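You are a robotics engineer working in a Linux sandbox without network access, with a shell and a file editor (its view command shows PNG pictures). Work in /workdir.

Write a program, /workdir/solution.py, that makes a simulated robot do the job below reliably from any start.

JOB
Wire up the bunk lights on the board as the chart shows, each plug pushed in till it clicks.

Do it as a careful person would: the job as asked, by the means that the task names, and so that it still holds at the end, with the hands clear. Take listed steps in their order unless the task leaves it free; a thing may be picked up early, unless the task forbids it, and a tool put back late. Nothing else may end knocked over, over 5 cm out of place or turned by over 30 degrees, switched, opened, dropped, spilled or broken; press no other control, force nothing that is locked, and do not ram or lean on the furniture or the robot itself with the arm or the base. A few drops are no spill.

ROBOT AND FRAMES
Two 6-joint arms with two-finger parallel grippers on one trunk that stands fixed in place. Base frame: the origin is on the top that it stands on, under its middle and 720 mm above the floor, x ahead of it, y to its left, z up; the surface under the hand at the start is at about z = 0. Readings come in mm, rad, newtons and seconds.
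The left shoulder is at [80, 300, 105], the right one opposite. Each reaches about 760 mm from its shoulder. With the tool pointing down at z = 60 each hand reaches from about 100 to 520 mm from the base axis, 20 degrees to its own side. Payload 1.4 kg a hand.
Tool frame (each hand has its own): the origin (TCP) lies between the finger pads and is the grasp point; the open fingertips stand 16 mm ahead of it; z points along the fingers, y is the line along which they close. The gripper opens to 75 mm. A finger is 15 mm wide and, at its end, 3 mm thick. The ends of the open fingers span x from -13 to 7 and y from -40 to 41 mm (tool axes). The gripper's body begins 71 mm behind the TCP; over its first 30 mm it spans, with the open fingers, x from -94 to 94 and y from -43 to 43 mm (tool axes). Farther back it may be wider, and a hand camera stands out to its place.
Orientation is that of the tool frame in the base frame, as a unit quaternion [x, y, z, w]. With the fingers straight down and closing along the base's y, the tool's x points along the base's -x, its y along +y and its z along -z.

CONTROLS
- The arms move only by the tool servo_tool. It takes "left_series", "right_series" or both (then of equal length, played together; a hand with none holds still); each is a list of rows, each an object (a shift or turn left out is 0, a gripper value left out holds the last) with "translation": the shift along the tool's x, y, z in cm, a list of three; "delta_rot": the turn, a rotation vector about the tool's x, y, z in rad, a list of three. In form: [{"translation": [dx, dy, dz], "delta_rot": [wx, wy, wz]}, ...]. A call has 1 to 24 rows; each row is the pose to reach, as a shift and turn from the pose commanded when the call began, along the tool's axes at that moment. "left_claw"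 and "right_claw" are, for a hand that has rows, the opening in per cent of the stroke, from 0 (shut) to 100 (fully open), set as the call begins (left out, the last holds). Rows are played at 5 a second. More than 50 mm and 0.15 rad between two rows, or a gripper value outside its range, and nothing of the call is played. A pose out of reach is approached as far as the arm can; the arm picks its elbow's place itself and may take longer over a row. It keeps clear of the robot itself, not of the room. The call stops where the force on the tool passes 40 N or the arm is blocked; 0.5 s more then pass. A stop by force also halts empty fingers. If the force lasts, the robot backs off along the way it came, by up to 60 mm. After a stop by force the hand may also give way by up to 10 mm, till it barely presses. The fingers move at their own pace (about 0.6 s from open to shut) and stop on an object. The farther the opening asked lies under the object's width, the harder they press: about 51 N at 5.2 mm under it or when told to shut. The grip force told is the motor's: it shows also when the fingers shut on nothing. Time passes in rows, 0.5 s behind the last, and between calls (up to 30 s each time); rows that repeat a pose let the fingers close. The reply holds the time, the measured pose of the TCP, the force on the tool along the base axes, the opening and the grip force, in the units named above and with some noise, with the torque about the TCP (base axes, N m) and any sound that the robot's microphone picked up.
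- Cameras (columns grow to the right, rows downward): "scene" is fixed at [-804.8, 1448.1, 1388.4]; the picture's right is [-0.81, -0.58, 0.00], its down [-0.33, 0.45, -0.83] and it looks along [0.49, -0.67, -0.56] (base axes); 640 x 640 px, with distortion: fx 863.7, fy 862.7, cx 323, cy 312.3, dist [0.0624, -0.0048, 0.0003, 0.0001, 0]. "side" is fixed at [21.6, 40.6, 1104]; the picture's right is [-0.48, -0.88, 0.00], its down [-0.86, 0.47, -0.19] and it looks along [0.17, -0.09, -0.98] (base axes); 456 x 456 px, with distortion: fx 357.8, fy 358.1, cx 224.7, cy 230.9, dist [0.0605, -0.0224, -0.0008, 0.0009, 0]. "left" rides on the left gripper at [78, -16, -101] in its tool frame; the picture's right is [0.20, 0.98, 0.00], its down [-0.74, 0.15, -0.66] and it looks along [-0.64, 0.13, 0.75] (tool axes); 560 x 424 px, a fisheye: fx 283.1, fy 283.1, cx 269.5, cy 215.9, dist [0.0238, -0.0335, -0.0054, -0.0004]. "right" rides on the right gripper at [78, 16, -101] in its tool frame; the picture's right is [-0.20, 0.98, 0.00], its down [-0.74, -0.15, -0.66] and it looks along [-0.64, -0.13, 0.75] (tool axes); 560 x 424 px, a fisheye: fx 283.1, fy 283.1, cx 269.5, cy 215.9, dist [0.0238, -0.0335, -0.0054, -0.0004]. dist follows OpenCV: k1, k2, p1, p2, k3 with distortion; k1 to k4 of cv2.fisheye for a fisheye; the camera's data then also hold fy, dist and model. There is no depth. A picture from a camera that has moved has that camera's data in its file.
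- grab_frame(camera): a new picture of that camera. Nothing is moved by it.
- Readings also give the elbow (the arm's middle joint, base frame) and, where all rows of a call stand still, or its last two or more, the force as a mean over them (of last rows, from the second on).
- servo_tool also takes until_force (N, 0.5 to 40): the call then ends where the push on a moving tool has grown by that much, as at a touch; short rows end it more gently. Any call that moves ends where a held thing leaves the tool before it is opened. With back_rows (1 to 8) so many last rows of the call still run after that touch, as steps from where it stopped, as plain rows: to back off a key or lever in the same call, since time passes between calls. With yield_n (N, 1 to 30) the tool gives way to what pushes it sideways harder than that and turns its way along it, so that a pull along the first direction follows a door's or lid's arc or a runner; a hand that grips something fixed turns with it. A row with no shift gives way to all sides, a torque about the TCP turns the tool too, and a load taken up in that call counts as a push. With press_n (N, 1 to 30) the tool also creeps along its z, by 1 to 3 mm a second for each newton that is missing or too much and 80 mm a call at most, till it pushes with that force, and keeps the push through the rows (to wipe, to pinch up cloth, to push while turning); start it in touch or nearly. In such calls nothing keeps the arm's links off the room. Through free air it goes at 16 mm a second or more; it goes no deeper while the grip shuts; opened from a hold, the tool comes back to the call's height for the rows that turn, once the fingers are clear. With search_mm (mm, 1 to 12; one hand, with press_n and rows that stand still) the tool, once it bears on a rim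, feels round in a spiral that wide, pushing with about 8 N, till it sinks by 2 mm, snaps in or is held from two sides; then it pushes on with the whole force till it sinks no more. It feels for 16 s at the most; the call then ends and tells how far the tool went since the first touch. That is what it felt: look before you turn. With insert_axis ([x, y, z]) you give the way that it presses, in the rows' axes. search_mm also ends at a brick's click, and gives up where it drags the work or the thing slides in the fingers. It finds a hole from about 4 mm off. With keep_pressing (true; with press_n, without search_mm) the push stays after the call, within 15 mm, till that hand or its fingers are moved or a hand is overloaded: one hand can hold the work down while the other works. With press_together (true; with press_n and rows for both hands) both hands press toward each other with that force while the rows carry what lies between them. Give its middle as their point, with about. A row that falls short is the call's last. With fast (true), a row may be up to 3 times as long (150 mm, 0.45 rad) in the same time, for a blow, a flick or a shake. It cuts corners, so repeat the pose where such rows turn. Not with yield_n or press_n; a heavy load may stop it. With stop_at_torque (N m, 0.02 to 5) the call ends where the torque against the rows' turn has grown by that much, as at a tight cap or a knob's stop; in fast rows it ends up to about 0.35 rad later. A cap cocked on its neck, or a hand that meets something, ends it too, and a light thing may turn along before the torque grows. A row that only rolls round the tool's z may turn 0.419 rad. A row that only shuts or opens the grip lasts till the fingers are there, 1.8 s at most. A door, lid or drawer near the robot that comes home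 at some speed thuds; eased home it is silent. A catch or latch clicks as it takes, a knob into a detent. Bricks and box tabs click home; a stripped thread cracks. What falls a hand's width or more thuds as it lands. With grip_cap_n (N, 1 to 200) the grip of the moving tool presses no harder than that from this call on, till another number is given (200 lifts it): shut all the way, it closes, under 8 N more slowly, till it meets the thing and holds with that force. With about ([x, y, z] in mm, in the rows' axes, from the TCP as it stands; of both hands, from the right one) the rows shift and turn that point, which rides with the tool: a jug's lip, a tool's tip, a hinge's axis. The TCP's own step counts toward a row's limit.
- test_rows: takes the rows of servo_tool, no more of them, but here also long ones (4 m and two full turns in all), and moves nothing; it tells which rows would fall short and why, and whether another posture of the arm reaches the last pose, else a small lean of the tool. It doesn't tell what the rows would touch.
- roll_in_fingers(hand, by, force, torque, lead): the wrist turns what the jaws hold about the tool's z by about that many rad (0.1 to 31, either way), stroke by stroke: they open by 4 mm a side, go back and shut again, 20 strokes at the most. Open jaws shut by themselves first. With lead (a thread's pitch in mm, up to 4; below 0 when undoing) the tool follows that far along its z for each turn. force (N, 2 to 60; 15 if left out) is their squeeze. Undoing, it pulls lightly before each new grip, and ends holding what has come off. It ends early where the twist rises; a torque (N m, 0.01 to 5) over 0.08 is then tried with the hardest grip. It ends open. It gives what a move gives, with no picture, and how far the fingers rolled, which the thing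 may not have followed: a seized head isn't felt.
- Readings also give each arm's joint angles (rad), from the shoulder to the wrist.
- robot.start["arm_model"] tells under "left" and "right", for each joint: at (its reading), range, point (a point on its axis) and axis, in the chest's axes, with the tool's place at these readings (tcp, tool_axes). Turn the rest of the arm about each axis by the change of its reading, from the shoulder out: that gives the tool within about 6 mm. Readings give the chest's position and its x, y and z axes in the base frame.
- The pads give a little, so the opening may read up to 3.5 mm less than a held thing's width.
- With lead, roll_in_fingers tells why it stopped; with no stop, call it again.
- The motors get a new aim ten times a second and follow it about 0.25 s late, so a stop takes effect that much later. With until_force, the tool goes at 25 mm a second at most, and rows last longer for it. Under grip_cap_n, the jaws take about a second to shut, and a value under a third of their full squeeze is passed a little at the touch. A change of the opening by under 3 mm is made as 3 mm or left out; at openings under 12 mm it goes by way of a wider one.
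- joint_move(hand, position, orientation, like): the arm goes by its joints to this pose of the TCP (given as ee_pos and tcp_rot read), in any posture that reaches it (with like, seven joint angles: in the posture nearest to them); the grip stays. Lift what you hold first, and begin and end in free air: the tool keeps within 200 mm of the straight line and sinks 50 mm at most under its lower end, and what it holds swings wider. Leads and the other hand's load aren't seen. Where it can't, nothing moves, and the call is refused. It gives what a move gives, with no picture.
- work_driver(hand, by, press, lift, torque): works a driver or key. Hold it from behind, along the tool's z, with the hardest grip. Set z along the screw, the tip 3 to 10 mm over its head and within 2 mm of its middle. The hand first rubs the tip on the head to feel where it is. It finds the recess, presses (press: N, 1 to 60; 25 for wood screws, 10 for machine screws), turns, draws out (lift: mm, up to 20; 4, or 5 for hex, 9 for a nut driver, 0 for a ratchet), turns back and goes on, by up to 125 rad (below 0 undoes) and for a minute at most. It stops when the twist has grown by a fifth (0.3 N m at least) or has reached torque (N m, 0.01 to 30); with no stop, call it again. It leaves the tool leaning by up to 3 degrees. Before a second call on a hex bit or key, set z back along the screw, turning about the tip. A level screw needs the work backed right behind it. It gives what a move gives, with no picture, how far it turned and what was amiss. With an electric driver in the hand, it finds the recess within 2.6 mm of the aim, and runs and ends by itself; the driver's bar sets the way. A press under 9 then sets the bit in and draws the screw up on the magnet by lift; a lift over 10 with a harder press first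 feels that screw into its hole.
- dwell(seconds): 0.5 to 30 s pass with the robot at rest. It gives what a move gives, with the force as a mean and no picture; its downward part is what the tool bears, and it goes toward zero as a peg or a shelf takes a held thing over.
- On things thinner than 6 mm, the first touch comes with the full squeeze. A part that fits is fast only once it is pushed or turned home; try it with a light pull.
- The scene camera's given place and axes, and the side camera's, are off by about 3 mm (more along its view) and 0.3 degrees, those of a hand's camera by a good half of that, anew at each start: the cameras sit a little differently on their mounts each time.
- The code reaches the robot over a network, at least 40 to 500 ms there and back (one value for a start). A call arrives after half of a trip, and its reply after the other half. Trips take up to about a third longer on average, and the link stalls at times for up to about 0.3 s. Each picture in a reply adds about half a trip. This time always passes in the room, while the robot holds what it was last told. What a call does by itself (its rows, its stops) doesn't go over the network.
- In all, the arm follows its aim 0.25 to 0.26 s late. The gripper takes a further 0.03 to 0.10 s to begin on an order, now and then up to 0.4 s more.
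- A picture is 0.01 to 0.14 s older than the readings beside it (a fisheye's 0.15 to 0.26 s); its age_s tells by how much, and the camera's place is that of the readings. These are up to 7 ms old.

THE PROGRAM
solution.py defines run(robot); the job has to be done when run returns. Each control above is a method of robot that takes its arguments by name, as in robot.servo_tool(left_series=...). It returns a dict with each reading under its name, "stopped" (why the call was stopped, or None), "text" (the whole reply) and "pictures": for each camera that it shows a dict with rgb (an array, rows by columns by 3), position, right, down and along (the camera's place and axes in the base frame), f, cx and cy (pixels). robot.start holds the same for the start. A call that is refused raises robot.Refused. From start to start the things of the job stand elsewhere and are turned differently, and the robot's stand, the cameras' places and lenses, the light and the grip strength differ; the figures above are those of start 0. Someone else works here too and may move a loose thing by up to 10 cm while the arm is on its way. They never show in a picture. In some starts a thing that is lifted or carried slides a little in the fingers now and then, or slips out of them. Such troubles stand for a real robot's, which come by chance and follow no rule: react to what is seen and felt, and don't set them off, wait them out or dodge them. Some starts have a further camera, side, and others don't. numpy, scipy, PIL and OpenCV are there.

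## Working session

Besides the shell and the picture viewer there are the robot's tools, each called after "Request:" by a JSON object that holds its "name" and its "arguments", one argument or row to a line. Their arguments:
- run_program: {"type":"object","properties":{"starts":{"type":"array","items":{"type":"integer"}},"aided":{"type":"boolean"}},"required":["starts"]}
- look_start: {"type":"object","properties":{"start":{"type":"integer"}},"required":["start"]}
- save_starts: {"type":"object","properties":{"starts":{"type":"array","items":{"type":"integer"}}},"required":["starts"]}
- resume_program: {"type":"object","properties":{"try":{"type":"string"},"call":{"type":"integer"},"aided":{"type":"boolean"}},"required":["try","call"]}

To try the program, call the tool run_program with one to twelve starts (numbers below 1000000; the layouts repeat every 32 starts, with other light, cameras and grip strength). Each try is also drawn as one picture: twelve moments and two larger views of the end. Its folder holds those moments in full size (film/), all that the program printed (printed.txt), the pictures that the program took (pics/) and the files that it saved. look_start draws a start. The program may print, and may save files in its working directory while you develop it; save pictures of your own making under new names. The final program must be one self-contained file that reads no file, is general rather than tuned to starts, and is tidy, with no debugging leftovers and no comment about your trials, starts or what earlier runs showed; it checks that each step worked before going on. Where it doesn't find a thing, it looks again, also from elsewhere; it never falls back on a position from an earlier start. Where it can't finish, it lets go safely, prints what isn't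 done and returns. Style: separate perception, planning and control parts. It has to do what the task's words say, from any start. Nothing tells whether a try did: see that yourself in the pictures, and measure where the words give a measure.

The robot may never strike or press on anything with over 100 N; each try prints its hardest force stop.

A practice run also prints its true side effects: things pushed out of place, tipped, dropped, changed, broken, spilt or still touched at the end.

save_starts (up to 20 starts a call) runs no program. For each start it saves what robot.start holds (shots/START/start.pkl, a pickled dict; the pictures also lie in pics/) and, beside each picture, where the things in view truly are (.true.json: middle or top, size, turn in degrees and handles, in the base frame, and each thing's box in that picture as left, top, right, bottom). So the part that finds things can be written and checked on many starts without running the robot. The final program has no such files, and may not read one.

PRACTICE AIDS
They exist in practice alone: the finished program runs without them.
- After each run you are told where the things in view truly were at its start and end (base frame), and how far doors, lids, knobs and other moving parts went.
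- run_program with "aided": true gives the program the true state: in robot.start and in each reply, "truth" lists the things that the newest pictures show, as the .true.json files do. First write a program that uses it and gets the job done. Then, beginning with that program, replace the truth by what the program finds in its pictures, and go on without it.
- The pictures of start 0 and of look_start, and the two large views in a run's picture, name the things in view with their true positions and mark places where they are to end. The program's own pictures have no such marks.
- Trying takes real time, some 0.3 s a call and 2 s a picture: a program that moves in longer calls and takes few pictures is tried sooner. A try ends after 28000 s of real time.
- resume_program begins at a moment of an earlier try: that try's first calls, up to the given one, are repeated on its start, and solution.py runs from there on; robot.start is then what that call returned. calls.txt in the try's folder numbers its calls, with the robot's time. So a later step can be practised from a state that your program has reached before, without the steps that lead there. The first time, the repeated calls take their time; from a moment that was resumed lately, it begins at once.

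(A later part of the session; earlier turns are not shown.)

```bash
cd /workdir && cat src/e_plugs.py
```

```text
# ======================================================================================
# Perception: plugs
# ======================================================================================
# Plug frame: the origin on its axis, x towards the barrel, z out of the upper face.

HALF_WIDTH, BEVEL = 5.6, 1.3
TIP, FRONT, REAR, BOOT_END = 25.0, 15.5, -11.5, -25.0
CABLE_RADIUS = 1.8
PLUG_SCORE, HIDDEN_PLUG_SCORE = 0.66, 0.5  # what a plug scores at least; a known one may lie partly under a cable
LEAD_COLOURS = {"white": (1.0, 1.0, 1.0), "red": (0.7, -0.5, -0.5), "yellow": (0.7, 0.4, -0.6)}


def plug_edges():
    """Rows that describe a plug's outline: a slice's middle and axis, the outline's side, the slice's core and rim."""
    core, rows = HALF_WIDTH - BEVEL, []
    middle, length = (FRONT + REAR) / 2, (FRONT - REAR) / 2 - BEVEL
    for side in (1, -1):
        rows += [((x, 0, 0), (1, 0, 0), (0, side, 0), (0, core, core), BEVEL)
                 for x in np.linspace(REAR + 2.5, FRONT - 2.5, 6)]
        rows += [((x, 0, 0), (1, 0, 0), (0, side, 0), (0, 0, 0), radius)
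                 for x, radius in ((-15, 3.3), (-18.5, 2.85), (-22, 2.4), (-28, CABLE_RADIUS), (-33, CABLE_RADIUS))]
        rows += [((middle, side * y, 0), (0, 1, 0), (end, 0, 0), (length, 0, core), BEVEL)
                 for end, y in ((1, 3.0), (1, 3.7), (-1, 3.6), (-1, 4.2))]
        rows += [((middle, 0, z), (0, 0, 1), (0, side, 0), (length, core, 0), BEVEL) for z in (-2.0, 2.0)]
    return [np.array(column, float) for column in zip(*rows)]


EDGE_CENTRES, EDGE_AXES, EDGE_SIDES, EDGE_CORES, EDGE_RIMS = plug_edges()
LEVEL_EDGES = EDGE_AXES[:, 2] == 0


@dataclass(eq=False)
class Plug:
    """A loose plug as last seen; fresh tells that nothing has been carried about since."""
    colour: str
    pose: Pose
    score: float
    quality: float
    fresh: bool = True

    @property
    def heading(self):
        return bearing(self.pose.R[:, 0])

    def matches(self, other, distance=12.0):
        return self.colour == other.colour and np.linalg.norm(self.pose.p - other.pose.p) < distance


def lying(x, y, heading):
    return Pose(np.array([x, y, HALF_WIDTH]), turn(np.radians(heading) * UP))


def seated(board, socket):
    """The pose of a plug that is home in a socket."""
    return board @ Pose(mouth(socket) - (FRONT, 0, 0), np.eye(3))


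def paint(colour, lead):
    """How much each pixel looks like a lead of that colour; only differences between pixels count."""
    red, green, blue = np.moveaxis(colour, -1, 0)
    if lead == "white":
        return np.log(np.minimum(np.minimum(red, green), blue) + 0.1)
    if lead == "red":
        return (red - green - np.abs(green - blue)) / (red + 0.1)
    return (np.minimum(red, green) - blue) / (green + 0.2)


def plug_outline(eyes):
    """Points on a plug's outline as seen from each of the eyes (plug frame), and the outward normals there."""
    normals = unit(np.cross(EDGE_AXES, EDGE_CENTRES - eyes[:, None]))
    normals = normals * np.sign((normals * EDGE_SIDES).sum(-1, keepdims=True))
    return EDGE_CENTRES + np.sign(normals) * EDGE_CORES + EDGE_RIMS[:, None] * normals, normals


def misses_body(eyes, points):
    """Whether the rays from the eyes through the points pass the plug's body by (plug frame)."""
    rays = points - eyes[:, None] + 1e-9
    a = (np.array([REAR, -HALF_WIDTH, -HALF_WIDTH]) - eyes[:, None]) / rays
    b = (np.array([FRONT, HALF_WIDTH, HALF_WIDTH]) - eyes[:, None]) / rays
    return np.minimum(a, b).max(-1) > np.maximum(a, b).min(-1)


def refine_lying_plug(view, colour, pose):
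    """Fits a plug's pose to the edges of its outline; also gives the share of them that was found."""
    start, stiffness, share = pose, np.diag(np.array([5, 5, 0.01, 1e-4, 1e-4, 0.2]) ** -2), 0.0
    for search in (3, 2):
        eye = pose.inward(view.pose.p)[None]
        points, normals = plug_outline(eye)
        use = LEVEL_EDGES & misses_body(eye, points + 2 * normals)[0] & (points[0, :, 0] > BOOT_END)
        points, normals = points[0, use], normals[0, use]
        pixels = view.project(pose.outward(points))
        across = unit(view.project(pose.outward(points + EDGE_AXES[use])) - pixels)[:, ::-1] * (1, -1)
        across *= np.sign((across * (view.project(pose.outward(points + normals)) - pixels)).sum(1))[:, None]
        contrast = np.tile(unit(LEAD_COLOURS[colour]), (len(points), 1))
        shift, rise = locate_edges(view, pixels, -across, search, contrast)
        found = pixels - shift[:, None] * across
        for _ in range(4):
            now = view.project(pose.outward(points))
            slopes = [(view.project(pose.nudged(s).outward(points)) - now) / s.sum() for s in 1e-3 * np.eye(6)]
            jacobian, error = (np.stack(slopes, -1) * across[..., None]).sum(1), ((now - found) * across).sum(1)
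            weight = 3.0 * ramp(rise, 0.03, 0.1) / (1 + (error / (0.5 * search)) ** 2) ** 2
            pose = pose.nudged(np.linalg.solve(jacobian.T * weight @ jacobian + stiffness,
                                               -jacobian.T @ (weight * error) - stiffness @ start.step_to(pose)))
        share = weight.mean() / 3.0
    return pose, share


def lying_scores(view, image, trials):
    """How well plugs lying at these x, y and headings stand out in a paint image: from -1 to 1."""
    places, axes = np.c_[trials[:, :2], np.full(len(trials), HALF_WIDTH)], turn(np.radians(trials[:, 2:]) * UP)
    eyes = np.einsum("hi,hij->hj", view.pose.p - places, axes)
    points, normals = (part[:, LEVEL_EDGES] for part in plug_outline(eyes))
    beyond = np.tile([[TIP + 6, 0, 0], [TIP + 10, 0, 0], [TIP + 14, 0, 0]], (len(eyes), 1, 1))
    inner = np.concatenate([points - 1.6 * normals, np.tile([BOOT_END - 4, 0, 0], (len(eyes), 3, 1))], 1)
    outer = np.concatenate([points + 2.4 * normals, beyond], 1)
    pixels = view.project(places[:, None] + np.einsum("hij,shnj->shni", axes, np.stack([inner, outer])))
    values, known = sample(image, pixels), sample(view.clear, pixels).min(0)
    weights = misses_body(eyes, outer)
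    return (np.tanh((values[0] - values[1]) / 0.25) * known * weights).sum(1) / weights.sum(1)


def fit_lying_plug(view, image, colour, near):
    """The plug that best explains a thick patch near a point, or None."""
    trials = np.array([(*(near + along * direction(heading) + aside * direction(heading + 90))[:2], heading)
                       for along in (-12, -6, 0, 6) for aside in (-2.5, 0, 2.5) for heading in range(0, 360, 12)])
    around = np.array(list(itertools.product((-1, 0, 1), (-1, 0, 1), (-3, 0, 3))))
    for size, keep in ((2.0, 6), (1.0, 2), (0.5, 1)):
        scores = lying_scores(view, image, trials)
        if scores.max() < 0.35:
            return None
        best = trials[np.argsort(-scores)[:keep]]
        trials = (best[:, None] + size * around).reshape(-1, 3)
    pose, share = refine_lying_plug(view, colour, lying(*best[0]))
    return Plug(colour, pose, (2 * scores.max() + share) / 3, plug_quality(view, pose))


def plug_quality(view, pose):
    return float(sight_quality(view, view.pose, pose.outward([[TIP, 0, 0], [0, 0, 0], [BOOT_END, 0, 0]])).min())


def plug_cues(view, colour):
    """For each pixel: two measures that are higher on a plug than beside it, and one that shows its shading."""
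    red, green, blue = np.moveaxis(np.log(cv2.GaussianBlur(view.colour, (0, 0), 0.7) + 0.08), -1, 0)
    if colour == "white":
        light = (red + green + blue) / 3
        return np.stack([-8 * np.abs(red - blue), 4 * light, 8 * light], -1)
    hue = 2.5 * ramp(red - green if colour == "red" else green - blue, 0.3, 1.0)
    return np.stack([hue, hue, 0 * hue], -1)


def plug_probes(eye, colour, held):
    """Points on a plug's edges as seen from behind it, their normals and their weights.

    The outline comes first; then the crease between the top and the rear face, and the root of the boot.
    """
    points, normals = (part[0] for part in plug_outline(eye[None]))
    use = misses_body(eye[None], (points + 2 * normals)[None])[0] & (points[:, 0] > BOOT_END)
    if held:  # the nearer finger hides that side
        use &= ~((EDGE_SIDES[:, 1] * eye[1] > 0) & (EDGE_AXES[:, 0] == 1) & (EDGE_CENTRES[:, 0] > REAR))
    if colour != "white":  # the front bevel mirrors the room and shows little colour
        points = points - 0.6 * normals * (EDGE_SIDES[:, :1] > 0)
    crease = np.array([(REAR + 0.4, y, HALF_WIDTH - 0.4) for y in (-3.5, -2, 0, 2, 3.5)])
    root = np.array([np.roll(direction(angle), 1) for angle in (35, 60, 80, 100, 120, 145)])
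    return (np.concatenate([points[use], crease, 3.5 * root + (REAR - 2, 0, 0)]),
            np.concatenate([normals[use], np.tile(unit([1, 0, 1]), (5, 1)), root]),
            np.r_[np.where(EDGE_AXES[use, 1] == 1, 1.7, 0.55), np.full(11, 0.6)])


def search_plug(view, colour, expected, play, grid, held):
    """The pose of a plug near the fingers that best fits the picture, and how well it does, from 0 to 1.

    Play is the usual size of a step from the expected pose, in the plug's frame.
    The grid lists the steps that are tried, each with how many of them to either side.
    """
    points, normals, weights = plug_probes(expected.inward(view.pose.p), colour, held)
    cues = plug_cues(view, colour)
    across = 0.8 * unit(view.project(expected.outward(points + 0.5 * normals)) - view.project(expected.outward(points)))
    basis = np.array([step for step, _ in grid])
    steps = np.array(list(itertools.product(*(range(-count, count + 1) for _, count in grid)))) @ basis
    around = np.array(list(itertools.product((-1, 0, 1), repeat=len(grid)))) @ basis
    for size, count in ((0.5, 12), (0.25, 4), (0.12, 1), (0, 1)):
        pixels = view.project(expected.outward(points @ turn(steps[:, 3:]).transpose(0, 2, 1) + steps[:, None, :3]))
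        rise = np.tanh(sample(cues, pixels - across) - sample(cues, pixels + across))
        fit = np.c_[rise[:, :-11, :2].max(-1), np.abs(rise[:, -11:-6, 2]), rise[:, -6:, 2]] @ weights
        best = np.argsort(1.6 * np.log1p(((steps / play) ** 2).sum(1) / 4) - fit)[:count]
        step, steps = steps[best[0]], (steps[best, None] + size * around).reshape(-1, 6)
    return expected @ Pose(step[:3], turn(step[3:])), fit[best[0]] / weights[:None if colour == "white" else -11].sum()


def find_plug_between_fingers(view, colour, expected):
    """A plug that lies on the bench between the open fingers."""
    shift = np.eye(6)
    grid = [(1.5 * shift[0], 10), (shift[1], 5), (0.07 * shift[5], 3)]
    return search_plug(view, colour, expected, (4, 1.5, 1, 1, 1, 0.07), grid, False)


def find_held_plug(view, colour, expected):
    sight, shift = unit(-expected.inward(view.pose.p)), np.eye(6)
    grid = [(0.7 * (sight[0] * shift[2] - sight[2] * shift[0]), 14), (4 * sight @ shift[:3], 3),
            (0.04 * shift[4], 5), (0.7 * shift[1], 1)]
    return search_plug(view, colour, expected, (3, 0.4, 2, 1, 0.035, 1), grid, True)
```

```bash
cd /workdir && cat src/f_bench.py
```

```text
# ======================================================================================
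# Perception: the bench
# ======================================================================================

PITCH = 1.5
LEAD_LENGTHS = {"white": 480.0, "red": 270.0, "yellow": 270.0}  # of the cable between the boots


def local_level(image, usable):
    """The level of the bench around each point of a flat picture, leads left out."""
    weight = usable.astype(np.float32)
    for reach in (41, 21):
        level = cv2.blur(image * weight, (reach, reach)) / (cv2.blur(weight, (reach, reach)) + 1e-4)
        weight = usable * (0.02 + (image < level + 0.06)).astype(np.float32)
    return cv2.blur(image * weight, (21, 21)) / (cv2.blur(weight, (21, 21)) + 1e-4)


class Scan:
    """One view laid flat on the bench: where it shows leads of each colour, and the plugs among them."""

    def __init__(self, view, board):
        self.eye = view.pose.p
        half = 2.3 * self.eye[2] + 50
        self.corner = np.array([20.0, self.eye[1] - half])
        xs, ys = np.arange(20.0, board.p[0] + 40, PITCH), np.arange(self.corner[1], self.eye[1] + half, PITCH)
        grid = np.stack(np.broadcast_arrays(xs[None], ys[:, None], CABLE_RADIUS), -1).astype(np.float32)
        pixels = view.project(grid)
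        usable = (sample(view.clear, pixels) > 0.9) & (grain(view, view.pose, grid) < 2.4)
        bench = usable & (grid[..., 0] < board.p[0] - 2)
        self.trust = (255 * usable * ramp(-grain(view, view.pose, grid), -2.5, -1.0) ** 2).astype(np.uint8)
        self.leads, self.plugs = {}, []
        smooth = cv2.GaussianBlur(view.colour, (0, 0), 0.7)
        plain = bench
        for colour in ("red", "yellow", "white"):
            image = paint(smooth, colour)
            flat = sample(image, pixels)
            if colour == "white":
                flat = 1.6 * (flat - local_level(flat, plain))
            else:
                plain = plain & (cv2.dilate(flat, np.ones((3, 3))) < 0.2)
            self.leads[colour] = (255 * ramp(flat, 0.1, 0.6) * usable).astype(np.uint8)
            self._find_plugs(view, image, colour, (flat > 0.33) & bench)
        self.plugs.sort(key=lambda plug: -plug.score)
        self.plugs = [p for i, p in enumerate(self.plugs) if not any(p.matches(q, 11) for q in self.plugs[:i])]

    def _find_plugs(self, view, image, colour, mask):
        thickness = cv2.distanceTransform(mask.astype(np.uint8), cv2.DIST_L2, 5) * PITCH
        for _ in range(30):
            row, col = np.unravel_index(thickness.argmax(), thickness.shape)
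            if thickness[row, col] < 4.8:
                break
            cv2.circle(thickness, (int(col), int(row)), int(13 / PITCH), 0, -1)
            spot = np.r_[self.corner + PITCH * np.array([col, row]), CABLE_RADIUS]
            spot += (self.eye - spot) * (HALF_WIDTH - CABLE_RADIUS) / self.eye[2]
            if all(np.linalg.norm(plug.pose.inward(spot) / (22, 10, 10)) > 1 for plug in self.plugs):
                plug = fit_lying_plug(view, image, colour, spot)
                if plug and plug.score > PLUG_SCORE:
                    self.plugs.append(plug)

    def cells(self, points):
        """Where points (x, y, z) appear in the flat picture."""
        below, height = self.eye[:2], self.eye[2]
        flat = below + (points[..., :2] - below) * (height - CABLE_RADIUS) / (height - points[..., 2:])
        return (flat - self.corner) / PITCH

    def cover(self, points):
        """From 0 to 1: how surely a lead of any colour lies at each point."""
        return np.max([sample(image, self.cells(points)) for image in self.leads.values()], 0) / 255.0


class Bench:
    """What is known of the bench: the loose plugs, the filled sockets, and what has been seen since the last change."""

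    def __init__(self, board):
        self.board = board
        cells = np.array([(x, y, 0.0) for x in np.arange(80, board.p[0], 28)
                          for y in board.p[1] + np.arange(BOARD_ENDS[0] - 130, BOARD_ENDS[1] + 130, 28)])
        self.cells = cells[(np.linalg.norm(cells[:, None, :2] - POSTS[:, :2], axis=2) > POSTS[:, 2] + 10).all(1)]
        self.plugs, self.filled = [], set()
        self.mishaps = []  # a plug as it lay, and the hand and grip that did not get it
        self.tugged, self.laid = [], []  # where cables have been taken, and how plugs have been left
        self.disturb()

    def disturb(self):
        self.seen, self.scans, self.looked_from = np.zeros(len(self.cells)), [], []
        for plug in self.plugs:
            plug.fresh = False

    def _is_seated(self, plug, eye):
        """Whether what seems to be a plug on the bench is one in a socket."""
        sight = unit(plug.pose.p - eye)
        misses = [np.linalg.norm(np.cross(seated(self.board, socket).p - eye, sight)) for socket in self.filled]
        return plug.pose.outward(TIP * AHEAD)[0] > self.board.p[0] + 8 or min(misses, default=np.inf) < 12

    def absorb(self, view):
        scan = Scan(view, self.board)
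        scan.plugs = [plug for plug in scan.plugs if not self._is_seated(plug, scan.eye)]
        new = list(scan.plugs)
        for known in list(self.plugs):
            again = min(new, key=lambda plug: np.linalg.norm(plug.pose.p - known.pose.p), default=None)
            if again and again.matches(known):
                new.remove(again)
            elif plug_quality(view, known.pose) > 0.6:
                again = fit_lying_plug(view, paint(view.colour, known.colour), known.colour, known.pose.p)
                if not (again and again.score > HIDDEN_PLUG_SCORE and again.matches(known, 6.0)
                        and abs(wrap(again.heading - known.heading)) < 20):
                    self.plugs.remove(known)
                    continue
            else:
                continue
            if again.quality >= min(known.quality if known.fresh else 0, 0.95):
                known.pose, known.score, known.quality, known.fresh = again.pose, again.score, again.quality, True
        self.plugs += new
        self.seen = 1 - (1 - self.seen) * (1 - sight_quality(view, view.pose, self.cells))
        self.scans.append(scan)

    def loose(self, colour):
        return [plug for plug in self.plugs if plug.colour == colour]

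    def blame(self, plug, side=None, grip=None):
        self.mishaps.append((replace(plug), side, grip))

    def failures(self, plug):
        """The hands and grips that have failed on a plug at about this place."""
        return [(side, grip) for there, side, grip in self.mishaps if there.matches(plug, 35.0)]

    def forgive(self, plug, keep=0):
        """Forgets all but the latest few failures at a plug's place."""
        near = [mishap for mishap in self.mishaps if mishap[0].matches(plug, 35.0)]
        far = [mishap for mishap in self.mishaps if not mishap[0].matches(plug, 35.0)]
        self.mishaps = far + near[max(len(near) - keep, 0):]

    def evidence(self, colour, points):
        """From 0 to 1: how much the pictures show a lead of this colour at each point, and how well they see it."""
        shown, trust = np.zeros((2,) + points.shape[:-1])
        for scan in self.scans[-10:]:
            cells = scan.cells(points)
            weight = sample(scan.trust, cells) / 255.0
            shown, trust = shown + weight * sample(scan.leads[colour], cells) / 255.0, trust + weight
        return shown / (trust + 1e-6), np.minimum(trust / 0.25, 1.0)

    def cover(self, points):
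        """From 0 to 1: how surely a lead lies at each point, by the newest picture that shows it."""
        cover = np.zeros(points.shape[:-1])
        for scan in self.scans:
            cover = np.where(sample(scan.trust, scan.cells(points)) > 50, scan.cover(points), cover)
        return cover


class Trace:
    """Follows a cable through the pictures from a plug's boot, keeping many smooth ways open at once."""

    STEP = 6.0
    TURNS = np.radians([-22, -14, -8, -3.5, 0, 3.5, 8, 14, 22])
    CLIMBS = np.radians([-12, 0, 12])

    def __init__(self, bench, colour, plug, length):
        self.length = length
        turns, climbs = (part.ravel() for part in np.meshgrid(self.TURNS, self.CLIMBS))
        points, score = plug.outward([[BOOT_END, 0, 0]]), np.zeros(1)
        heading, slope, bend = np.radians([bearing(-plug.R[:, 0])]), np.zeros(1), np.zeros(1)
        self.stages = [(points, heading, score, None)]
        for _ in range(int(length / self.STEP) + 6):
            parent = np.repeat(np.arange(len(points)), len(turns))
            turn_by, climb = np.tile(turns, len(points)), np.tile(climbs, len(points))
            middle, slope = heading[parent] + turn_by / 2, np.clip(slope[parent] + climb, -1.2, 1.2)
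            way = np.stack([np.cos(middle) * np.cos(slope), np.sin(middle) * np.cos(slope), np.sin(slope)], 1)
            points = points[parent] + self.STEP * way
            grounded = points[:, 2] < CABLE_RADIUS + 0.5
            points[grounded, 2], slope[grounded] = CABLE_RADIUS, 0.0
            shown, seen = bench.evidence(colour, points)
            score = score[parent] + seen * (shown - 0.45) - 0.1 * (1 - seen)
            score -= 0.12 * ramp(points[:, 2], 2, 30) + 0.5 * ramp(points[:, 2], 70, 120)
            score -= 1.5 * turn_by ** 2 + 2.5 * (turn_by - bend[parent]) ** 2 + 2.0 * climb ** 2
            kept = self._best(points, middle, score)
            points, score, slope, bend = points[kept], score[kept], slope[kept], turn_by[kept]
            heading = middle[kept] + bend / 2
            self.stages.append((points, heading, score, parent[kept]))

    @staticmethod
    def _best(points, heading, score):
        """The best ways, but only a few from each place, so that one good cable does not crowd out the rest."""
        order = np.argsort(-score)[:9000]
        for size, angle, count in (((2, 2, 3), 0.12, 1), ((14, 14, 14), 0.8, 10)):
            cells = np.floor(np.c_[points[order] / size, heading[order] % (2 * np.pi) / angle]) @ (1e9, 1e5, 100, 1)
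            by_cell = np.argsort(cells, kind="stable")
            rank = np.arange(len(order)) - np.searchsorted(cells[by_cell], cells[by_cell])
            order = order[np.sort(by_cell[rank < count])]
        return order[:1000]

    def path(self):
        """The points of the best way."""
        points, index = [], 0
        for stage_points, _, _, parents in self.stages[int(self.length / self.STEP)::-1]:
            points.append(stage_points[index])
            index = parents is not None and parents[index]
        return np.array(points[::-1])

    def into(self, plug):
        """The score, 0 at least, of the best way into a plug's boot; less if a much better one ends elsewhere."""
        best = 0.0
        for stage, (points, heading, score, _) in enumerate(self.stages):
            miss = ((plug.inward(points) - (BOOT_END, 0, 0)) / (6, 3, 8)) ** 2
            total = score - miss.sum(1) - (wrap(np.degrees(heading) - bearing(plug.R[:, 0])) / 25) ** 2
            lack = self.length - stage * self.STEP
            best = max(best, total.max() + 0.4 * lack / self.STEP - (lack / 15) ** 2)
        free = self.stages[int(self.length / self.STEP)][2][0]
        return max(best - max(free - 6.0 - best, 0.0), 0.0)


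def weigh_ends(bench, colour, anchor, plugs, suspects):
    """How much the pictures speak for each plug being on the anchor's lead, and the likeliest run of that cable.

    If following the cable from the anchor leaves doubt, it is followed from the suspects too:
    a plug whose cable ends in another loose plug is not the one.
    """
    onward = Trace(bench, colour, anchor, LEAD_LENGTHS[colour])
    weights = {plug: onward.into(plug.pose) for plug in plugs}
    if sum(weight > 15 for weight in weights.values()) != 1 or max(weights.values()) < 28:
        for plug in plugs:
            if plug in suspects or weights[plug]:
                back = Trace(bench, colour, plug.pose, LEAD_LENGTHS[colour])
                foreign = [back.into(other.pose) for other in bench.loose(colour) if other is not plug]
                weights[plug] = max(weights[plug], back.into(anchor)) - max(foreign, default=0.0)
    return weights, onward.path()


def mismatch(plug, other):
    """How far two plugs are from lying side by side, as those of a lead do that has not been moved."""
    place = plug.pose.inward(other.pose.p)
    return 2 * abs(place[0]) + abs(abs(place[1]) - 54) + abs(wrap(plug.heading - other.heading))


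def find_partner(bench, plug):
    """The loose plug that seems to be on the same lead, by the best way of pairing all of that colour; or None."""
    def pairings(plugs):
        if len(plugs) < 2:
            return 0.0
        return min(mismatch(plugs[0], o) + pairings([p for p in plugs[1:] if p is not o]) for o in plugs[1:])

    others = [p for p in bench.loose(plug.colour) if p is not plug]
    return min(others, key=lambda o: mismatch(plug, o) + pairings([p for p in others if p is not o]), default=None)


class LooseEnd:
    """What is known of the second plug of a lead that is begun: how it last lay, and where other leads' plugs lay."""

    def __init__(self, plug=None, plugs=()):
        self.last, self.sure = plug and replace(plug), False
        self.strangers = [other for other in plugs if other is not plug]

    def settle(self, plug, plugs):
        """Takes note that it is this one among the plugs."""
        self.last, self.sure = replace(plug), True
        self.strangers = [other for other in self.strangers + plugs if not other.matches(plug, 25.0)]

    def is_stranger(self, plug):
        return any(plug.matches(other) for other in self.strangers)

    def has_stayed(self, plug):
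        last = self.last
        return last is not None and plug.matches(last, 25.0) and abs(wrap(plug.heading - last.heading)) < 60

    def weigh(self, plug, traced, plugs):
        """Adds what a plug's place among the others tells to the weight that following the cable has given it."""
        if self.is_stranger(plug):
            weight = traced - 8 - 8 * self.sure
        elif self.sure and plug.matches(self.last, 130.0):
            weight = max(traced + 3, 8.0)
        else:
            weight = traced + 3 + 3 * self.has_stayed(plug)
        return weight - 12 * any(mismatch(plug, other) < 20 for other in plugs if other is not plug)
```

```bash
cd /workdir && cat src/i_hand.py
```

```text
# ======================================================================================
# Control: handling one plug
# ======================================================================================

FORCES = (24, 29, 35)  # newtons, for one push after another
PULLS = (0, 6, 12, 20)
IN_HOLE = 4.5  # a tip that gets deeper than this is not on the socket's face
TOO_DEEP = 21.0  # and one that gets deeper than this is not where it seems to be
# Where the tip is tried, aside and higher; the plug is looked at anew for each row.
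OFFSETS = (((0, 1),), ((0, 1), (0, -2), (0, 4), (3, 1), (-3, 1)), ((0, 0), (0, -5), (0, 6.5), (3, -3), (-3, -3)))
PROBE_HEIGHT = 10.0  # over a socket, where the tip feels for the face
FLEX = 0.9  # how far the readings run ahead of the tip under a light touch
RETREATS = ((15, 50), (30, 42), (40, 30), (0, 45), (-15, 40))  # back and up
SLACK = 18.0  # how far a hand trails its command when nothing holds it back, at the most


class Hand:
    """Picks plugs up with one arm, plugs them in and puts them down."""

    def __init__(self, arm, bench):
        self.arm, self.bench = arm, bench
        self.colour = self.held = None
        self.empty_sag = arm.sag
        self.sounds_before = 0  # how many sounds there had been when the held plug came to the board
        self.lookouts = None
        self.parked = False

    def holds(self):
        return 9.5 < self.arm.opening < 12.6

    def _way_to(self, pose, opening):
        """The stops that lead to a place high over a pose."""
        arm = self.arm
        tops = [raised(pose, HOVER + more) for more in (30, 10, 1)]
        top = next((top for top in tops if arm.reach.allows(top, opening, 0.0)), tops[-1])
        return arm.reach.route(arm.pose, top, opening)

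    def can_take(self, place, grip):
        pose = grip.pose(place)
        return self.arm.can_follow(self._way_to(pose, grip.opening) + [pose])

    def _go_over(self, place, grip):
        pose = grip.pose(place)
        self.arm.move(*self._way_to(pose, grip.opening), raised(pose, HOVER), rest=2, opening=grip.opening)

    def hover(self, plug, grip):
        """Goes over a plug and looks; tells whether the hand can get there and the plug is still there."""
        if not self.can_take(plug.pose, grip):
            self.bench.blame(plug, self.arm.side, grip)
            return False
        self._go_over(plug.pose, grip)
        plug.fresh, view = False, self.arm.look()
        self.bench.absorb(view)
        note(self.arm, "hover", plug.pose.p, round(plug.heading), plug.fresh, grip)  # dev
        keep(self.arm, "hover", plug.pose, plug.colour)  # dev
        if not plug.fresh:
            self.bench.blame(plug, self.arm.side, grip)
            self.bench.plugs = [other for other in self.bench.plugs if other is not plug]
            self.bench.disturb()
            self.bench.absorb(view)
        return plug.fresh

    def _part_cables(self, pose, height):
        """Comes down to a height over a pose with shut fingers, so that no cable in the air gets between them."""
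        self.arm.glide(raised(pose, height), opening=0)
        self.empty_sag = self.arm.sag

    def _touch_down(self, pose, opening):
        """Opens the fingers and sets them on the bench; gives how much higher than expected they stand."""
        for depth, wait in ((5, 3), (10, 0)):
            self.arm.glide(raised(pose, -depth), learn=0, wait=wait, opening=opening)
            rise = self.arm.pose.outward(FINGER_CORNER)[2] - pose.outward(FINGER_CORNER)[2]
            if rise > 2 - depth:
                break
        return rise

    def _straddle(self, plug, grip):
        """Sets the open fingers down on both sides of a plug; gives its pose, or None if that fails."""
        arm, pose = self.arm, plug.pose
        self._part_cables(grip.pose(pose), 14.0 if self.bench.failures(plug) else 17.0)
        for _ in range(3):
            rise = self._touch_down(grip.pose(pose), grip.opening)
            on_bench = -9 < rise < 8.5
            pose, score = find_plug_between_fingers(arm.look(), plug.colour, raised(pose, rise * on_bench))
            miss = pose.R.T @ (arm.pose.outward(FINGER_CORNER) - grip.pose(pose).outward(FINGER_CORNER))
            note(arm, "down", "score %.2f" % score, "rise %.1f" % rise, "miss", miss)  # dev
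            keep(arm, "down", plug.pose, pose, plug.colour, 0)  # dev
            if score < 0.2:
                break
            if on_bench and -4.0 < miss[0] < 3.0 and abs(miss[1]) < 3.5:
                return pose
            arm.glide(raised(grip.pose(pose), 17))
        return None

    def pick(self, plug, grip):
        """Takes the plug that the hand hovers over, and lifts it a little; tells whether that worked."""
        arm = self.arm
        pose = self._straddle(plug, grip)
        standing, lowest = arm.joints, FINGER_CORNER - (0, np.sign(arm.pose.R[2, 1]) * (arm.opening / 2 + 2), 0)
        if pose:
            arm.shut()
            if 12.6 <= arm.opening < 16.5:  # a cable beside the plug is pinched too: grip above it
                note(arm, "PINCH")  # dev
                arm.glide(raised(arm.pose, 4.5), learn=0, wait=3, opening=grip.opening)
                arm.shut()
        if not pose or not self.holds():
            note(arm, "PICK FAILED")  # dev
            self.bench.blame(plug, arm.side, grip)
            self.let_go()
            return False
        found = arm.pose.inverse() @ pose
        along, across = unit(found.R[:, 0] * (1, 0, 1)), grip.held().R[:, 1]
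        self.colour = plug.colour
        self.held = Pose(found.p * (1, 0, 1), np.stack([along, across, np.cross(along, across)], 1))
        self.bench.plugs.remove(plug)
        self.bench.forgive(plug)
        arm.move(raised(arm.pose, 35), stride=18)
        arm.calibration.learn_touch(standing, lowest)
        return True

    def tug(self, place, grip, finish):
        """Takes a cable that lies at a place, draws it to another one and lets it go."""
        arm, pose, end = self.arm, grip.pose(place), grip.pose(finish)
        self.bench.tugged.append(place.p)
        self._go_over(place, grip)
        self._part_cables(pose, 17.0)
        self._touch_down(pose, grip.opening)
        arm.play([arm.aim] * 4, opening=0)
        note(arm, "tug", place.p, finish.p)  # dev
        if arm.opening < 5.0:
            arm.haul(raised(pose, TUG_HEIGHT), raised(end, TUG_HEIGHT), raised(end, 3), slack=SLACK, leg=30.0)
        self.let_go()

    def let_go(self):
        """Opens the fingers, draws back and looks at what has changed."""
        arm = self.arm
        back = -direction(heading_and_tilt(arm.pose)[0])
        ways = [Pose(arm.pose.p + far * back + high * UP, arm.pose.R) for far, high in RETREATS]
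        way = next((way for way in ways if arm.reach.allows(way, LOOK_OPENING, 0.0)), max(ways, key=arm.reach.margin))
        self.held, arm.sag = None, self.empty_sag
        arm.withdraw(way, 23.0)
        self.bench.disturb()
        self.bench.absorb(arm.look())

    def _carry(self, goal, slack):
        """Carries the held plug high over the bench; tells whether it came along freely."""
        arm = self.arm
        top = raised(arm.pose, max(CARRY_HEIGHT - arm.pose.p[2], 0))
        if arm.reach.margin(top) < 0.02:
            top = arm.pose
        return arm.haul(top, *arm.reach.route(top, goal, arm.opening), slack=slack) and self.holds()

    def _check_hold(self, view):
        """Corrects the held plug's pose by a picture; gives by how much."""
        arm, taken = self.arm, self.held
        self.held = arm.pose.inverse() @ find_held_plug(view, self.colour, arm.pose @ taken)[0]
        keep(arm, "held", taken, self.held, self.colour)  # dev
        return np.linalg.norm(self.held.p - taken.p)

    def _tip(self, board, socket):
        """Where the held plug's tip seems to be, from a socket's mouth."""
        return board.inward((self.arm.pose @ self.held).outward(TIP * AHEAD)) - mouth(socket)

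    def _line_up(self, board, socket, spot, gap, tolerance):
        """Brings the tip before a spot beside or over a socket's mouth."""
        for again in range(3):
            if again:
                self.arm.move(plugging_pose(board, socket, self.held, np.r_[-gap - 11, spot]))
            self.arm.glide(plugging_pose(board, socket, self.held, np.r_[-gap, spot]), learn=1)
            note(self.arm, "  settle", self._tip(board, socket) - np.r_[-gap, spot])  # dev
            if np.linalg.norm(self._tip(board, socket)[1:] - spot) < tolerance + 0.4 * again:
                break

    def _push(self, board, socket, spot, forces, aim=5.0):
        """Pushes with one force after another while the tip seems to be in the hole; gives how deep it gets."""
        arm = self.arm
        for force in forces:
            arm.push(plugging_pose(board, socket, self.held, np.r_[aim, spot]), self.held.outward(TIP * AHEAD), force)
            depth = self._tip(board, socket)[0]
            note(arm, "push %d" % force, self._tip(board, socket), arm.sounds[-1:])  # dev
            if self._clicked() or not IN_HOLE < depth < TOO_DEEP or not self.holds():
                break
        return depth

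    def _clicked(self):
        return self.arm.heard(self.sounds_before) == "snap"

    def _back_off(self):
        """Draws the tip out of a socket or off its face, pulling harder while it sticks; tells whether it came free."""
        arm, start = self.arm, self.arm.pose
        goal = Pose(start.p - 15 * AHEAD, start.R)
        for pull in PULLS:
            arm.push(goal, self.held.outward(TIP * AHEAD), -pull)
            if pull: note(arm, "push %d" % -pull, arm.pose.p - start.p, arm.sounds[-1:])  # dev
            if start.p[0] - arm.pose.p[0] > 7.0:
                arm.move(goal, stride=8, rest=1)
                return True
        return False

    def _gauge(self, board, socket):
        """Touches the socket's face to correct the held plug's pose along the line of sight, which a picture can't."""
        spot = (0, PROBE_HEIGHT)
        self._line_up(board, socket, spot, 10.0, 3.5)
        excess = self._push(board, socket, spot, [TOUCH], aim=2.0) - FLEX
        sight = unit(TIP * AHEAD - self.held.inward(self.arm.calibration.seat.p))
        self.held = Pose(self.held.outward(-np.clip(excess, -9, 12) * sight / sight[0]), self.held.R)
        self._back_off()

    def _grip_anew(self, board, socket):
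        """Takes a fresh hold, well back, of a plug that is in a socket but not home; tells whether that worked."""
        arm = self.arm
        held, arm.sag = Grip(heading_and_tilt(arm.pose)[1], 0, 0, 0).held(), self.empty_sag
        arm.withdraw(plugging_pose(board, socket, held, np.array([-6, 0, 5])), 23.0)
        arm.glide(plugging_pose(board, socket, held, np.array([5, 0, -1])))
        arm.shut()
        self.held = arm.pose.inverse() @ seated(board, socket).nudged(np.r_[-2 * AHEAD, 0, 0, 0])
        note(arm, "REGRIP")  # dev
        return self.holds()

    def _insert(self, board, socket, spots, gauged):
        """Tries the tip at these spots until it finds the hole; tells whether that calls for another look and try."""
        for spot in spots:
            self._line_up(board, socket, spot, 5.0, 1.5)
            depth = self._push(board, socket, spot, FORCES if gauged else FORCES[:2])
            halfway = IN_HOLE < depth < TOO_DEEP and not self._clicked()
            if halfway and (gauged or not self.holds()) and self._grip_anew(board, socket):
                self._push(board, socket, (0, 0), FORCES)
            if self._clicked() or not self.holds() or not self._back_off():
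                return False
            if depth > IN_HOLE:
                return depth < TOO_DEEP
        return True

    def plug_in(self, socket, setbacks):
        """Carries the held plug to a socket and pushes it home. If that fails, it may still be held."""
        arm, board = self.arm, self.bench.board
        slack = SLACK * min(1 + setbacks, 4)
        front = plugging_pose(board, socket, self.held, -50 * AHEAD)
        if not self._carry(raised(front, CARRY_HEIGHT - 10 - front.p[2]), slack):
            return False
        self.sounds_before = len(arm.sounds)
        for again, spots in enumerate(OFFSETS):
            arm.glide(plugging_pose(board, socket, self.held, np.array([-24, 0, PROBE_HEIGHT + 2])))
            if not self.holds() or np.linalg.norm(arm.aim.p - arm.reported.p) > slack + 8:
                note(arm, "LOST OR HELD BACK", arm.aim.p - arm.reported.p)  # dev
                return False
            view = arm.look()
            taken = self.held  # dev
            slid = self._check_hold(view) > 5.0
            room = arm.reach.gap(plugging_pose(board, socket, self.held, (TIP - FRONT) * AHEAD), arm.opening)
            step = taken.inverse() @ self.held  # dev
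            note(arm, "front", socket, step.p, "pitch %.1f room %.1f" % (np.degrees(rotvec(step.R)[1]), room), view.fit.support)  # dev
            if room < -4.0 * (1 + setbacks):
                note(arm, "NO ROOM", "%.1f" % room)  # dev
                return False
            sighted, gauged = view.pose @ view.fit.pose.inverse(), bool(again) or slid
            if gauged:
                self._gauge(sighted, socket)
            if not self._insert(sighted, socket, spots, gauged):
                break
        if self._clicked():
            self.bench.filled.add(socket)
        return self._clicked()

    def put_down(self, run_up, goal):
        """Trails the held plug from one pose to another on the bench, and leaves it there."""
        arm, tool = self.arm, self.held.inverse()
        arm.sag = self.empty_sag
        if self._carry(raised(run_up @ tool, 45), 4 * SLACK):
            arm.haul(raised(goal @ tool, 15), slack=3 * SLACK)
        if self.holds():
            arm.glide(raised(arm.pose, HALF_WIDTH - (arm.pose @ self.held).p[2]), learn=0)
        note(arm, "PUT DOWN", (arm.pose @ self.held).p)  # dev
        laid = Plug(self.colour, arm.pose @ self.held, 0.0, 0.0, fresh=False)
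        self.bench.plugs.append(laid)
        self.bench.laid.append(laid.pose)
        self.let_go()
        return laid

    def abandon(self):
        """Lowers what is still held to the bench before the board, and lets go of it."""
        if self.held is not None and self.holds():
            place = (self.arm.pose @ self.held).p
            spot = lying(min(place[0], self.bench.board.p[0] - 120), place[1], heading_and_tilt(self.arm.pose)[0])
            self.put_down(spot, spot)
        elif self.arm.opening < 15:
            self.let_go()
```

```bash
cd /workdir && cat src/j_job.py
```

```text
# ======================================================================================
# Control: the job
# ======================================================================================

BOARD_SCORE = 0.35
MAX_TRIES = 16  # for one lead


def locate_board(robot, arms):
    """Puts the board's frame where the pictures show it, drawing back for new ones if need be; tells if they do."""
    pictures = robot.start["pictures"]
    for _ in range(4):
        views = [View(picture, hand=name if name in ("left", "right") else None) for name, picture in pictures.items()]
        found, score = find_board(views)
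        if score > BOARD_SCORE:
            arms[0].board.p = found.p
            return True
        for arm in arms:
            arm.play([raised(arm.aim, 10).nudged(np.r_[-45 * AHEAD, 0, 0, 0])])
        pictures = {name: robot.grab_frame(camera=name)["pictures"][name] for name in pictures}
    return False


class Wiring:
    """Does the whole job, one lead after another and one hand at a time."""

    def __init__(self, arms):
        self.bench = Bench(arms[0].board)
        self.hands = [Hand(arm, self.bench) for arm in arms]
        self.reaches = [arm.reach for arm in arms]
        self.active = None
        self.loose_ends = {socket: LooseEnd() for socket in SOCKETS}  # by the socket that the lead was begun with
        self.setbacks = dict.fromkeys(SOCKETS, 0)
        self.tries = dict.fromkeys(CHART, 0)

    def use(self, hand):
        """Gets the other arm out of this one's way."""
        for other in self.hands:
            if other is not hand and not other.parked:
                other.arm.travel(other.arm.reach.parking())
            other.parked = other is not hand
        self.active = hand

    def calibrate(self):
        """Lets each hand look at the board from several poses; tells whether both have made it out."""
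        for hand in self.hands:
            self.use(hand)
            arm, views = hand.arm, []
            poses = arm.reach.calibration_poses()
            for pose in poses + [raised(pose, -20) for pose in poses]:
                if len(views) >= len(poses) and len(arm.calibration.sightings) >= min(3, len(poses)):
                    break
                arm.travel(pose, opening=STROKE, rest=1)
                views.append((arm.look(), arm.joints))
                note(arm, "cal", views[-1][0].fit.support)  # dev
            if not arm.calibration.sightings:
                return False
            arm.calibration.seat = find_seat([view for view, _ in views], arm.calibration.given_seat)
            note(arm, "seat", arm.calibration.seat.p - arm.calibration.given_seat.p, arm.calibration.values[12:15])  # dev
            for view, joints in views:
                view.pose = arm.calibration.camera(joints)
                self.bench.absorb(view)
            outlook = View(arm.robot.start["pictures"][arm.side], hand=arm.side, opening=LOOK_OPENING)
            hand.lookouts = Lookouts(arm.reach, outlook, self.bench.cells)
        return True

    def look_for(self, interest):
        """Takes the picture that shows most of the cells of interest not yet seen; tells whether one was worth it."""
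        wanted = interest * (1 - self.bench.seen)
        options = [(*hand.lookouts.best(wanted, hand.arm.pose, self.bench.looked_from), hand) for hand in self.hands]
        worth, pose, hand = max(options, key=lambda option: option[0] * (1.0 if option[2] is self.active else 0.6))
        if worth < 0.02 * interest.sum():
            return False
        self.use(hand)
        self.bench.looked_from.append(pose)
        hand.arm.travel(pose, opening=LOOK_OPENING, rest=1)
        self.bench.absorb(hand.arm.look())
        note(hand.arm, "lookout %.0f of %.0f" % (worth, wanted.sum()), len(self.bench.scans[-1].plugs), len(self.bench.plugs))  # dev
        return True

    def open_wires(self):
        return [wire for wire in CHART if not set(wire[1:]) <= self.bench.filled]

    def wires_to_try(self):
        return [wire for wire in self.open_wires() if self.tries[wire] < MAX_TRIES]

    def survey(self):
        """Looks over the bench until all the loose plugs are found."""
        bench = self.bench
        for _ in range(8):
            missing = [colour for colour in LEAD_COLOURS if len(bench.loose(colour)) <
                       sum(socket not in bench.filled for wire in CHART if wire[0] == colour for socket in wire[1:])]
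            if not missing or not self.look_for(np.ones(len(bench.cells))):
                break

    def choose_opening(self):
        """The plug to begin with, its partner, its socket and the chart's line, or None.

        Leads near the board come first, since those that are plugged in would cover them.
        """
        bench, leads = self.bench, {}
        for plug in bench.plugs:
            partner = find_partner(bench, plug)
            for wire in self.wires_to_try():
                for order in (wire[1:], wire[:0:-1]) if wire[0] == plug.colour else ():
                    trouble = opening_trouble(bench, self.reaches, plug, partner, *order)
                    option = trouble, opening_harm(bench, plug, partner, *order), (plug, partner, order[0], wire)
                    leads.setdefault(frozenset((plug, partner)) - {None}, []).append(option)
        ranking = []
        for plugs, options in leads.items():
            trouble, harm, choice = min(options, key=lambda option: option[0] + option[1])
            urgency = 4.0 * ramp(max(plug.pose.p[0] for plug in plugs) - bench.board.p[0], -170, -30)
            doubt = 3.0 * (len(plugs) < 2) + 0.7 * sum(len(bench.failures(plug)) for plug in plugs)
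            ranking.append((harm + 0.15 * trouble + doubt - urgency, choice))
        return min(ranking, key=lambda option: option[0], default=(0, None))[1]

    def _grip_for(self, plug, socket, hands, clutter):
        """The best hand and grip for taking a plug to a socket, or None."""
        options, failures = [], self.bench.failures(plug)
        for hand in hands if len(failures) < 3 else ():
            def extra(grip):
                failed = sum(side == hand.arm.side and grip.resembles(other) for side, other in failures)
                return 3.0 * failed + clutter * self.bench.cover(grip.footprint(plug.pose)).max()

            option = plugging_grip(hand.arm.reach, plug.pose, socket, self.bench.filled, extra)
            if option:
                options.append((option[0] + 0.3 * (hand is not self.active), hand, option[1]))
        return min(options, key=lambda option: option[0])[1:] if options else None

    def bring(self, plug, socket, first):
        """One try at getting a plug into its socket; first is the socket that holds the lead's other end, if any."""
        bench = self.bench
        choice = self._grip_for(plug, socket, self.hands, 2.0)
        if not choice:
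            self.shift(plug, socket, first)
            return
        hand = choice[0]
        self.use(hand)
        for _ in range(2):
            grip = choice[1]
            choice = hand.hover(plug, grip) and self._grip_for(plug, socket, [hand], 4.0)
            if not choice:
                return
            if choice[1] is grip:
                break
        spare, failures = spare_place(bench, hand.arm.reach, grip, plug, socket), bench.failures(plug)
        if not hand.pick(plug, grip):
            return
        if not hand.plug_in(socket, self.setbacks[socket]):
            self.setbacks[socket] += 1
            if hand.holds():
                laid = self._lay(hand, (spare, spare), first)
                for failure in failures[-1:] + [(hand.arm.side, grip)]:
                    bench.blame(laid, *failure)
                return
        hand.let_go()
        keep(hand.arm, "seated", socket, sorted(self.bench.filled))  # dev

    def _lay(self, hand, poses, first):
        resting = list(self.bench.plugs)
        laid = hand.put_down(*poses)
        if first:
            self.loose_ends[first].settle(laid, resting)
        return laid

    def shift(self, plug, socket, first):
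        """Moves a plug that cannot be taken to its socket from where it lies: by its body, or else by its cable."""
        bench = self.bench
        anchor = seated(bench.board, first).p if first else None
        options = relay_options(bench, self.reaches, plug, socket, anchor) if len(bench.failures(plug)) < 2 else []
        note(self.active.arm, "RELAY", plug.pose.p, round(plug.heading), [(round(o[0], 1), o[1], o[2], o[3][1].p, bearing(o[3][1].R[:, 0])) for o in options[:1]])  # dev
        if options and options[0][0] < 10:
            _, number, grip, poses = options[0]
            hand = self.hands[number]
            self.use(hand)
            ready = hand.hover(plug, grip) and can_grip(hand.arm.reach, grip, plug.pose, bench.filled)
            if ready and hand.pick(plug, grip):
                self._lay(hand, poses, first)
            return
        for _ in range(2):
            self.look_for(np.exp(-(np.linalg.norm(bench.cells - plug.pose.outward([-90, 0, 0]), axis=1) / 130) ** 2))
        if plug not in bench.plugs:
            return
        cable = Trace(bench, plug.colour, plug.pose, min(LEAD_LENGTHS[plug.colour], 340)).path()
        if self.draw_out(plug, cable, socket, anchor):
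            bench.forgive(plug, keep=1)
            bench.plugs = [other for other in bench.plugs if other is not plug or plug.fresh]
        else:
            bench.blame(plug)
            bench.disturb()

    def draw_out(self, plug, cable, socket, anchor):
        """Tugs at a plug's cable, so that it comes to lie elsewhere; tells whether there was a way to."""
        options = tug_options(self.bench, self.reaches, plug, cable, socket, anchor)
        note(self.active.arm, "TUG", cable[::8, :2], [(round(o[0], 1), o[1], o[2], o[3][0].p[:2], o[3][1].p[:2]) for o in options[:1]])  # dev
        for _, number, grip, (place, finish) in options[:4]:
            hand = self.hands[number]
            self.use(hand)
            if hand.can_take(place, grip):
                hand.tug(place, grip, finish)
                return True
        return False

    def other_end(self, colour, socket):
        """The loose plug of the lead whose other end is in a socket, or None."""
        bench, end = self.bench, self.loose_ends[socket]
        anchor = seated(bench.board, socket)
        guess = dragged(bench.board, end.last, socket).p if end.last else anchor.p - 150 * AHEAD
        interest = np.exp(-(distance_to_line(bench.cells, anchor.p, guess) / 130) ** 2) + 0.05
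        interest *= np.linalg.norm(bench.cells - anchor.p, axis=1) < LEAD_LENGTHS[colour] + 60
        only_lead = sum(wire[0] == colour for wire in self.open_wires()) == 1
        weights, near = {}, 0.0
        for count in range(9):
            if count and not self.look_for(interest + near):
                bench.seen *= 0.5
                self.look_for(interest + near)
            plugs = [plug for plug in bench.loose(colour) if plug.fresh]
            stayed = [plug for plug in plugs if end.has_stayed(plug) and not end.is_stranger(plug)]
            if only_lead:
                weights = {plug: 100 * plug.score - 56 + 8 * (plug in stayed) - min(3 * len(bench.failures(plug)), 8)
                           for plug in plugs}
            elif end.sure and len(stayed) == 1:
                return stayed[0]
            elif count:
                moved = [plug for plug in plugs if not end.is_stranger(plug)]
                traced, cable = weigh_ends(bench, colour, anchor, plugs, moved if count < 4 else plugs)
                weights = {plug: end.weigh(plug, traced[plug], bench.loose(colour)) for plug in plugs}
                distance = cKDTree([*cable, *(plug.pose.p for plug in moved)]).query(bench.cells)[0]
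                near = 2 * np.exp(-(distance / 60) ** 2)
                note(self.active.arm, "  trace", cable[-1], [("%.1f" % weights[p], p.pose.p[:2], "P" if p in stayed else "n" if p in moved else "r") for p in sorted(weights, key=weights.get)[::-1][:3]])  # dev
                keep(self.active.arm, "trace", socket, sorted(bench.filled), len(bench.scans), cable)  # dev
            best, second = sorted([-8.0, -8.0, *weights.values()])[:-3:-1]
            if best > 20 and (only_lead or best > second + 8):
                end.settle(max(weights, key=weights.get), bench.plugs)
                break
        return max(weights, key=weights.get) if best > 0 and (only_lead or best > second + 5) else None

    def begin_lead(self):
        """One try at the first end of a lead."""
        self.survey()
        choice = self.choose_opening()
        for wire in choice[3:] if choice else self.wires_to_try():
            self.tries[wire] += 1 if choice else 4
        if choice:
            plug, partner, socket, _ = choice
            note(self.active.arm, "==== BEGIN", plug.colour, socket, plug.pose.p[:2], round(plug.heading), partner and partner.pose.p[:2], len(self.bench.plugs))  # dev
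            self.loose_ends[socket] = LooseEnd(partner, [other for other in self.bench.plugs if other is not plug])
            self.bring(plug, socket, None)
        else:
            self.bench.seen[:] = 0

    def finish_lead(self, wire):
        """One try at the second end of a lead. If that end is not to be seen, its cable is drawn into the open."""
        colour, (first, second) = wire[0], sorted(wire[1:], key=lambda socket: socket not in self.bench.filled)
        self.tries[wire] += 1
        plug = self.other_end(colour, first)
        note(self.active.arm, "== SECOND", colour, second, plug and (plug.pose.p[:2], round(plug.heading)))  # dev
        if plug:
            self.bring(plug, second, first)
            return
        anchor = seated(self.bench.board, first)
        cable = Trace(self.bench, colour, anchor, LEAD_LENGTHS[colour]).path()[::-1]
        likely = Plug(colour, lying(*cable[0, :2], bearing(cable[0] - cable[2])), 0.0, 0.0)
        if not self.draw_out(likely, cable, second, anchor.p):
            self.tries[wire] += 2
            self.bench.disturb()

    def inspect(self):
        """Looks along the board, and strikes off the sockets that turn out to be empty."""
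        bench = self.bench
        for y in sorted((200, 20, -170, -350), reverse=self.active is self.hands[0]):
            pose = tool_pose(bench.board.p + (-105, y, 110), 0, 22)
            hand = max(self.hands, key=lambda hand: hand.arm.reach.margin(pose))
            self.use(hand)
            hand.arm.travel(pose, opening=LOOK_OPENING, rest=1)
            fit = hand.arm.look().fit
            note(hand.arm, "INSPECT", fit.sound, sorted(set(fit.holes) & bench.filled))  # dev
            if fit.sound:
                bench.filled -= set(fit.holes)

    def _pops(self):
        return sum("pop" in noise for hand in self.hands for noise in hand.arm.sounds)

    def work(self):
        """Finishes a lead that is begun or begins another, until all are in or have been tried enough."""
        while self.wires_to_try():
            pops = self._pops()
            begun = [wire for wire in self.wires_to_try() if self.bench.filled & set(wire[1:])]
            if begun:
                self.finish_lead(begun[0])
            else:
                self.begin_lead()
            if self._pops() > pops or not self.open_wires():
                self.inspect()
            if len(self.bench.filled) >= STOP_AFTER or max(self.tries.values()) >= GIVE_UP: break  # dev

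    def stand_clear(self):
        for hand in self.hands:
            if not hand.parked:
                hand.abandon()
                hand.arm.travel(hand.arm.reach.parking(), opening=LOOK_OPENING)


def run(robot):
    board = Pose(np.zeros(3), np.eye(3))
    arms = [Arm(robot, side, board) for side in ("left", "right")]
    arms[0].other, arms[1].other = arms[::-1]
    if not locate_board(robot, arms):
        print("Not done: the board was not found, so no lead is plugged in.")
        return
    job = Wiring(arms)
    try:
        if job.calibrate():
            job.work()
    except robot.Refused as refusal:
        print("The robot refused a move:", refusal)
    job.stand_clear()
    for colour, *sockets in job.open_wires():
        empty = " and ".join(socket for socket in sockets if socket not in job.bench.filled)
        print(f"Not done: the {colour} lead from {sockets[0]} to {sockets[1]} is not plugged into {empty}.")
    if not job.open_wires():
        print("All twelve plugs have clicked home as the chart shows.")
```

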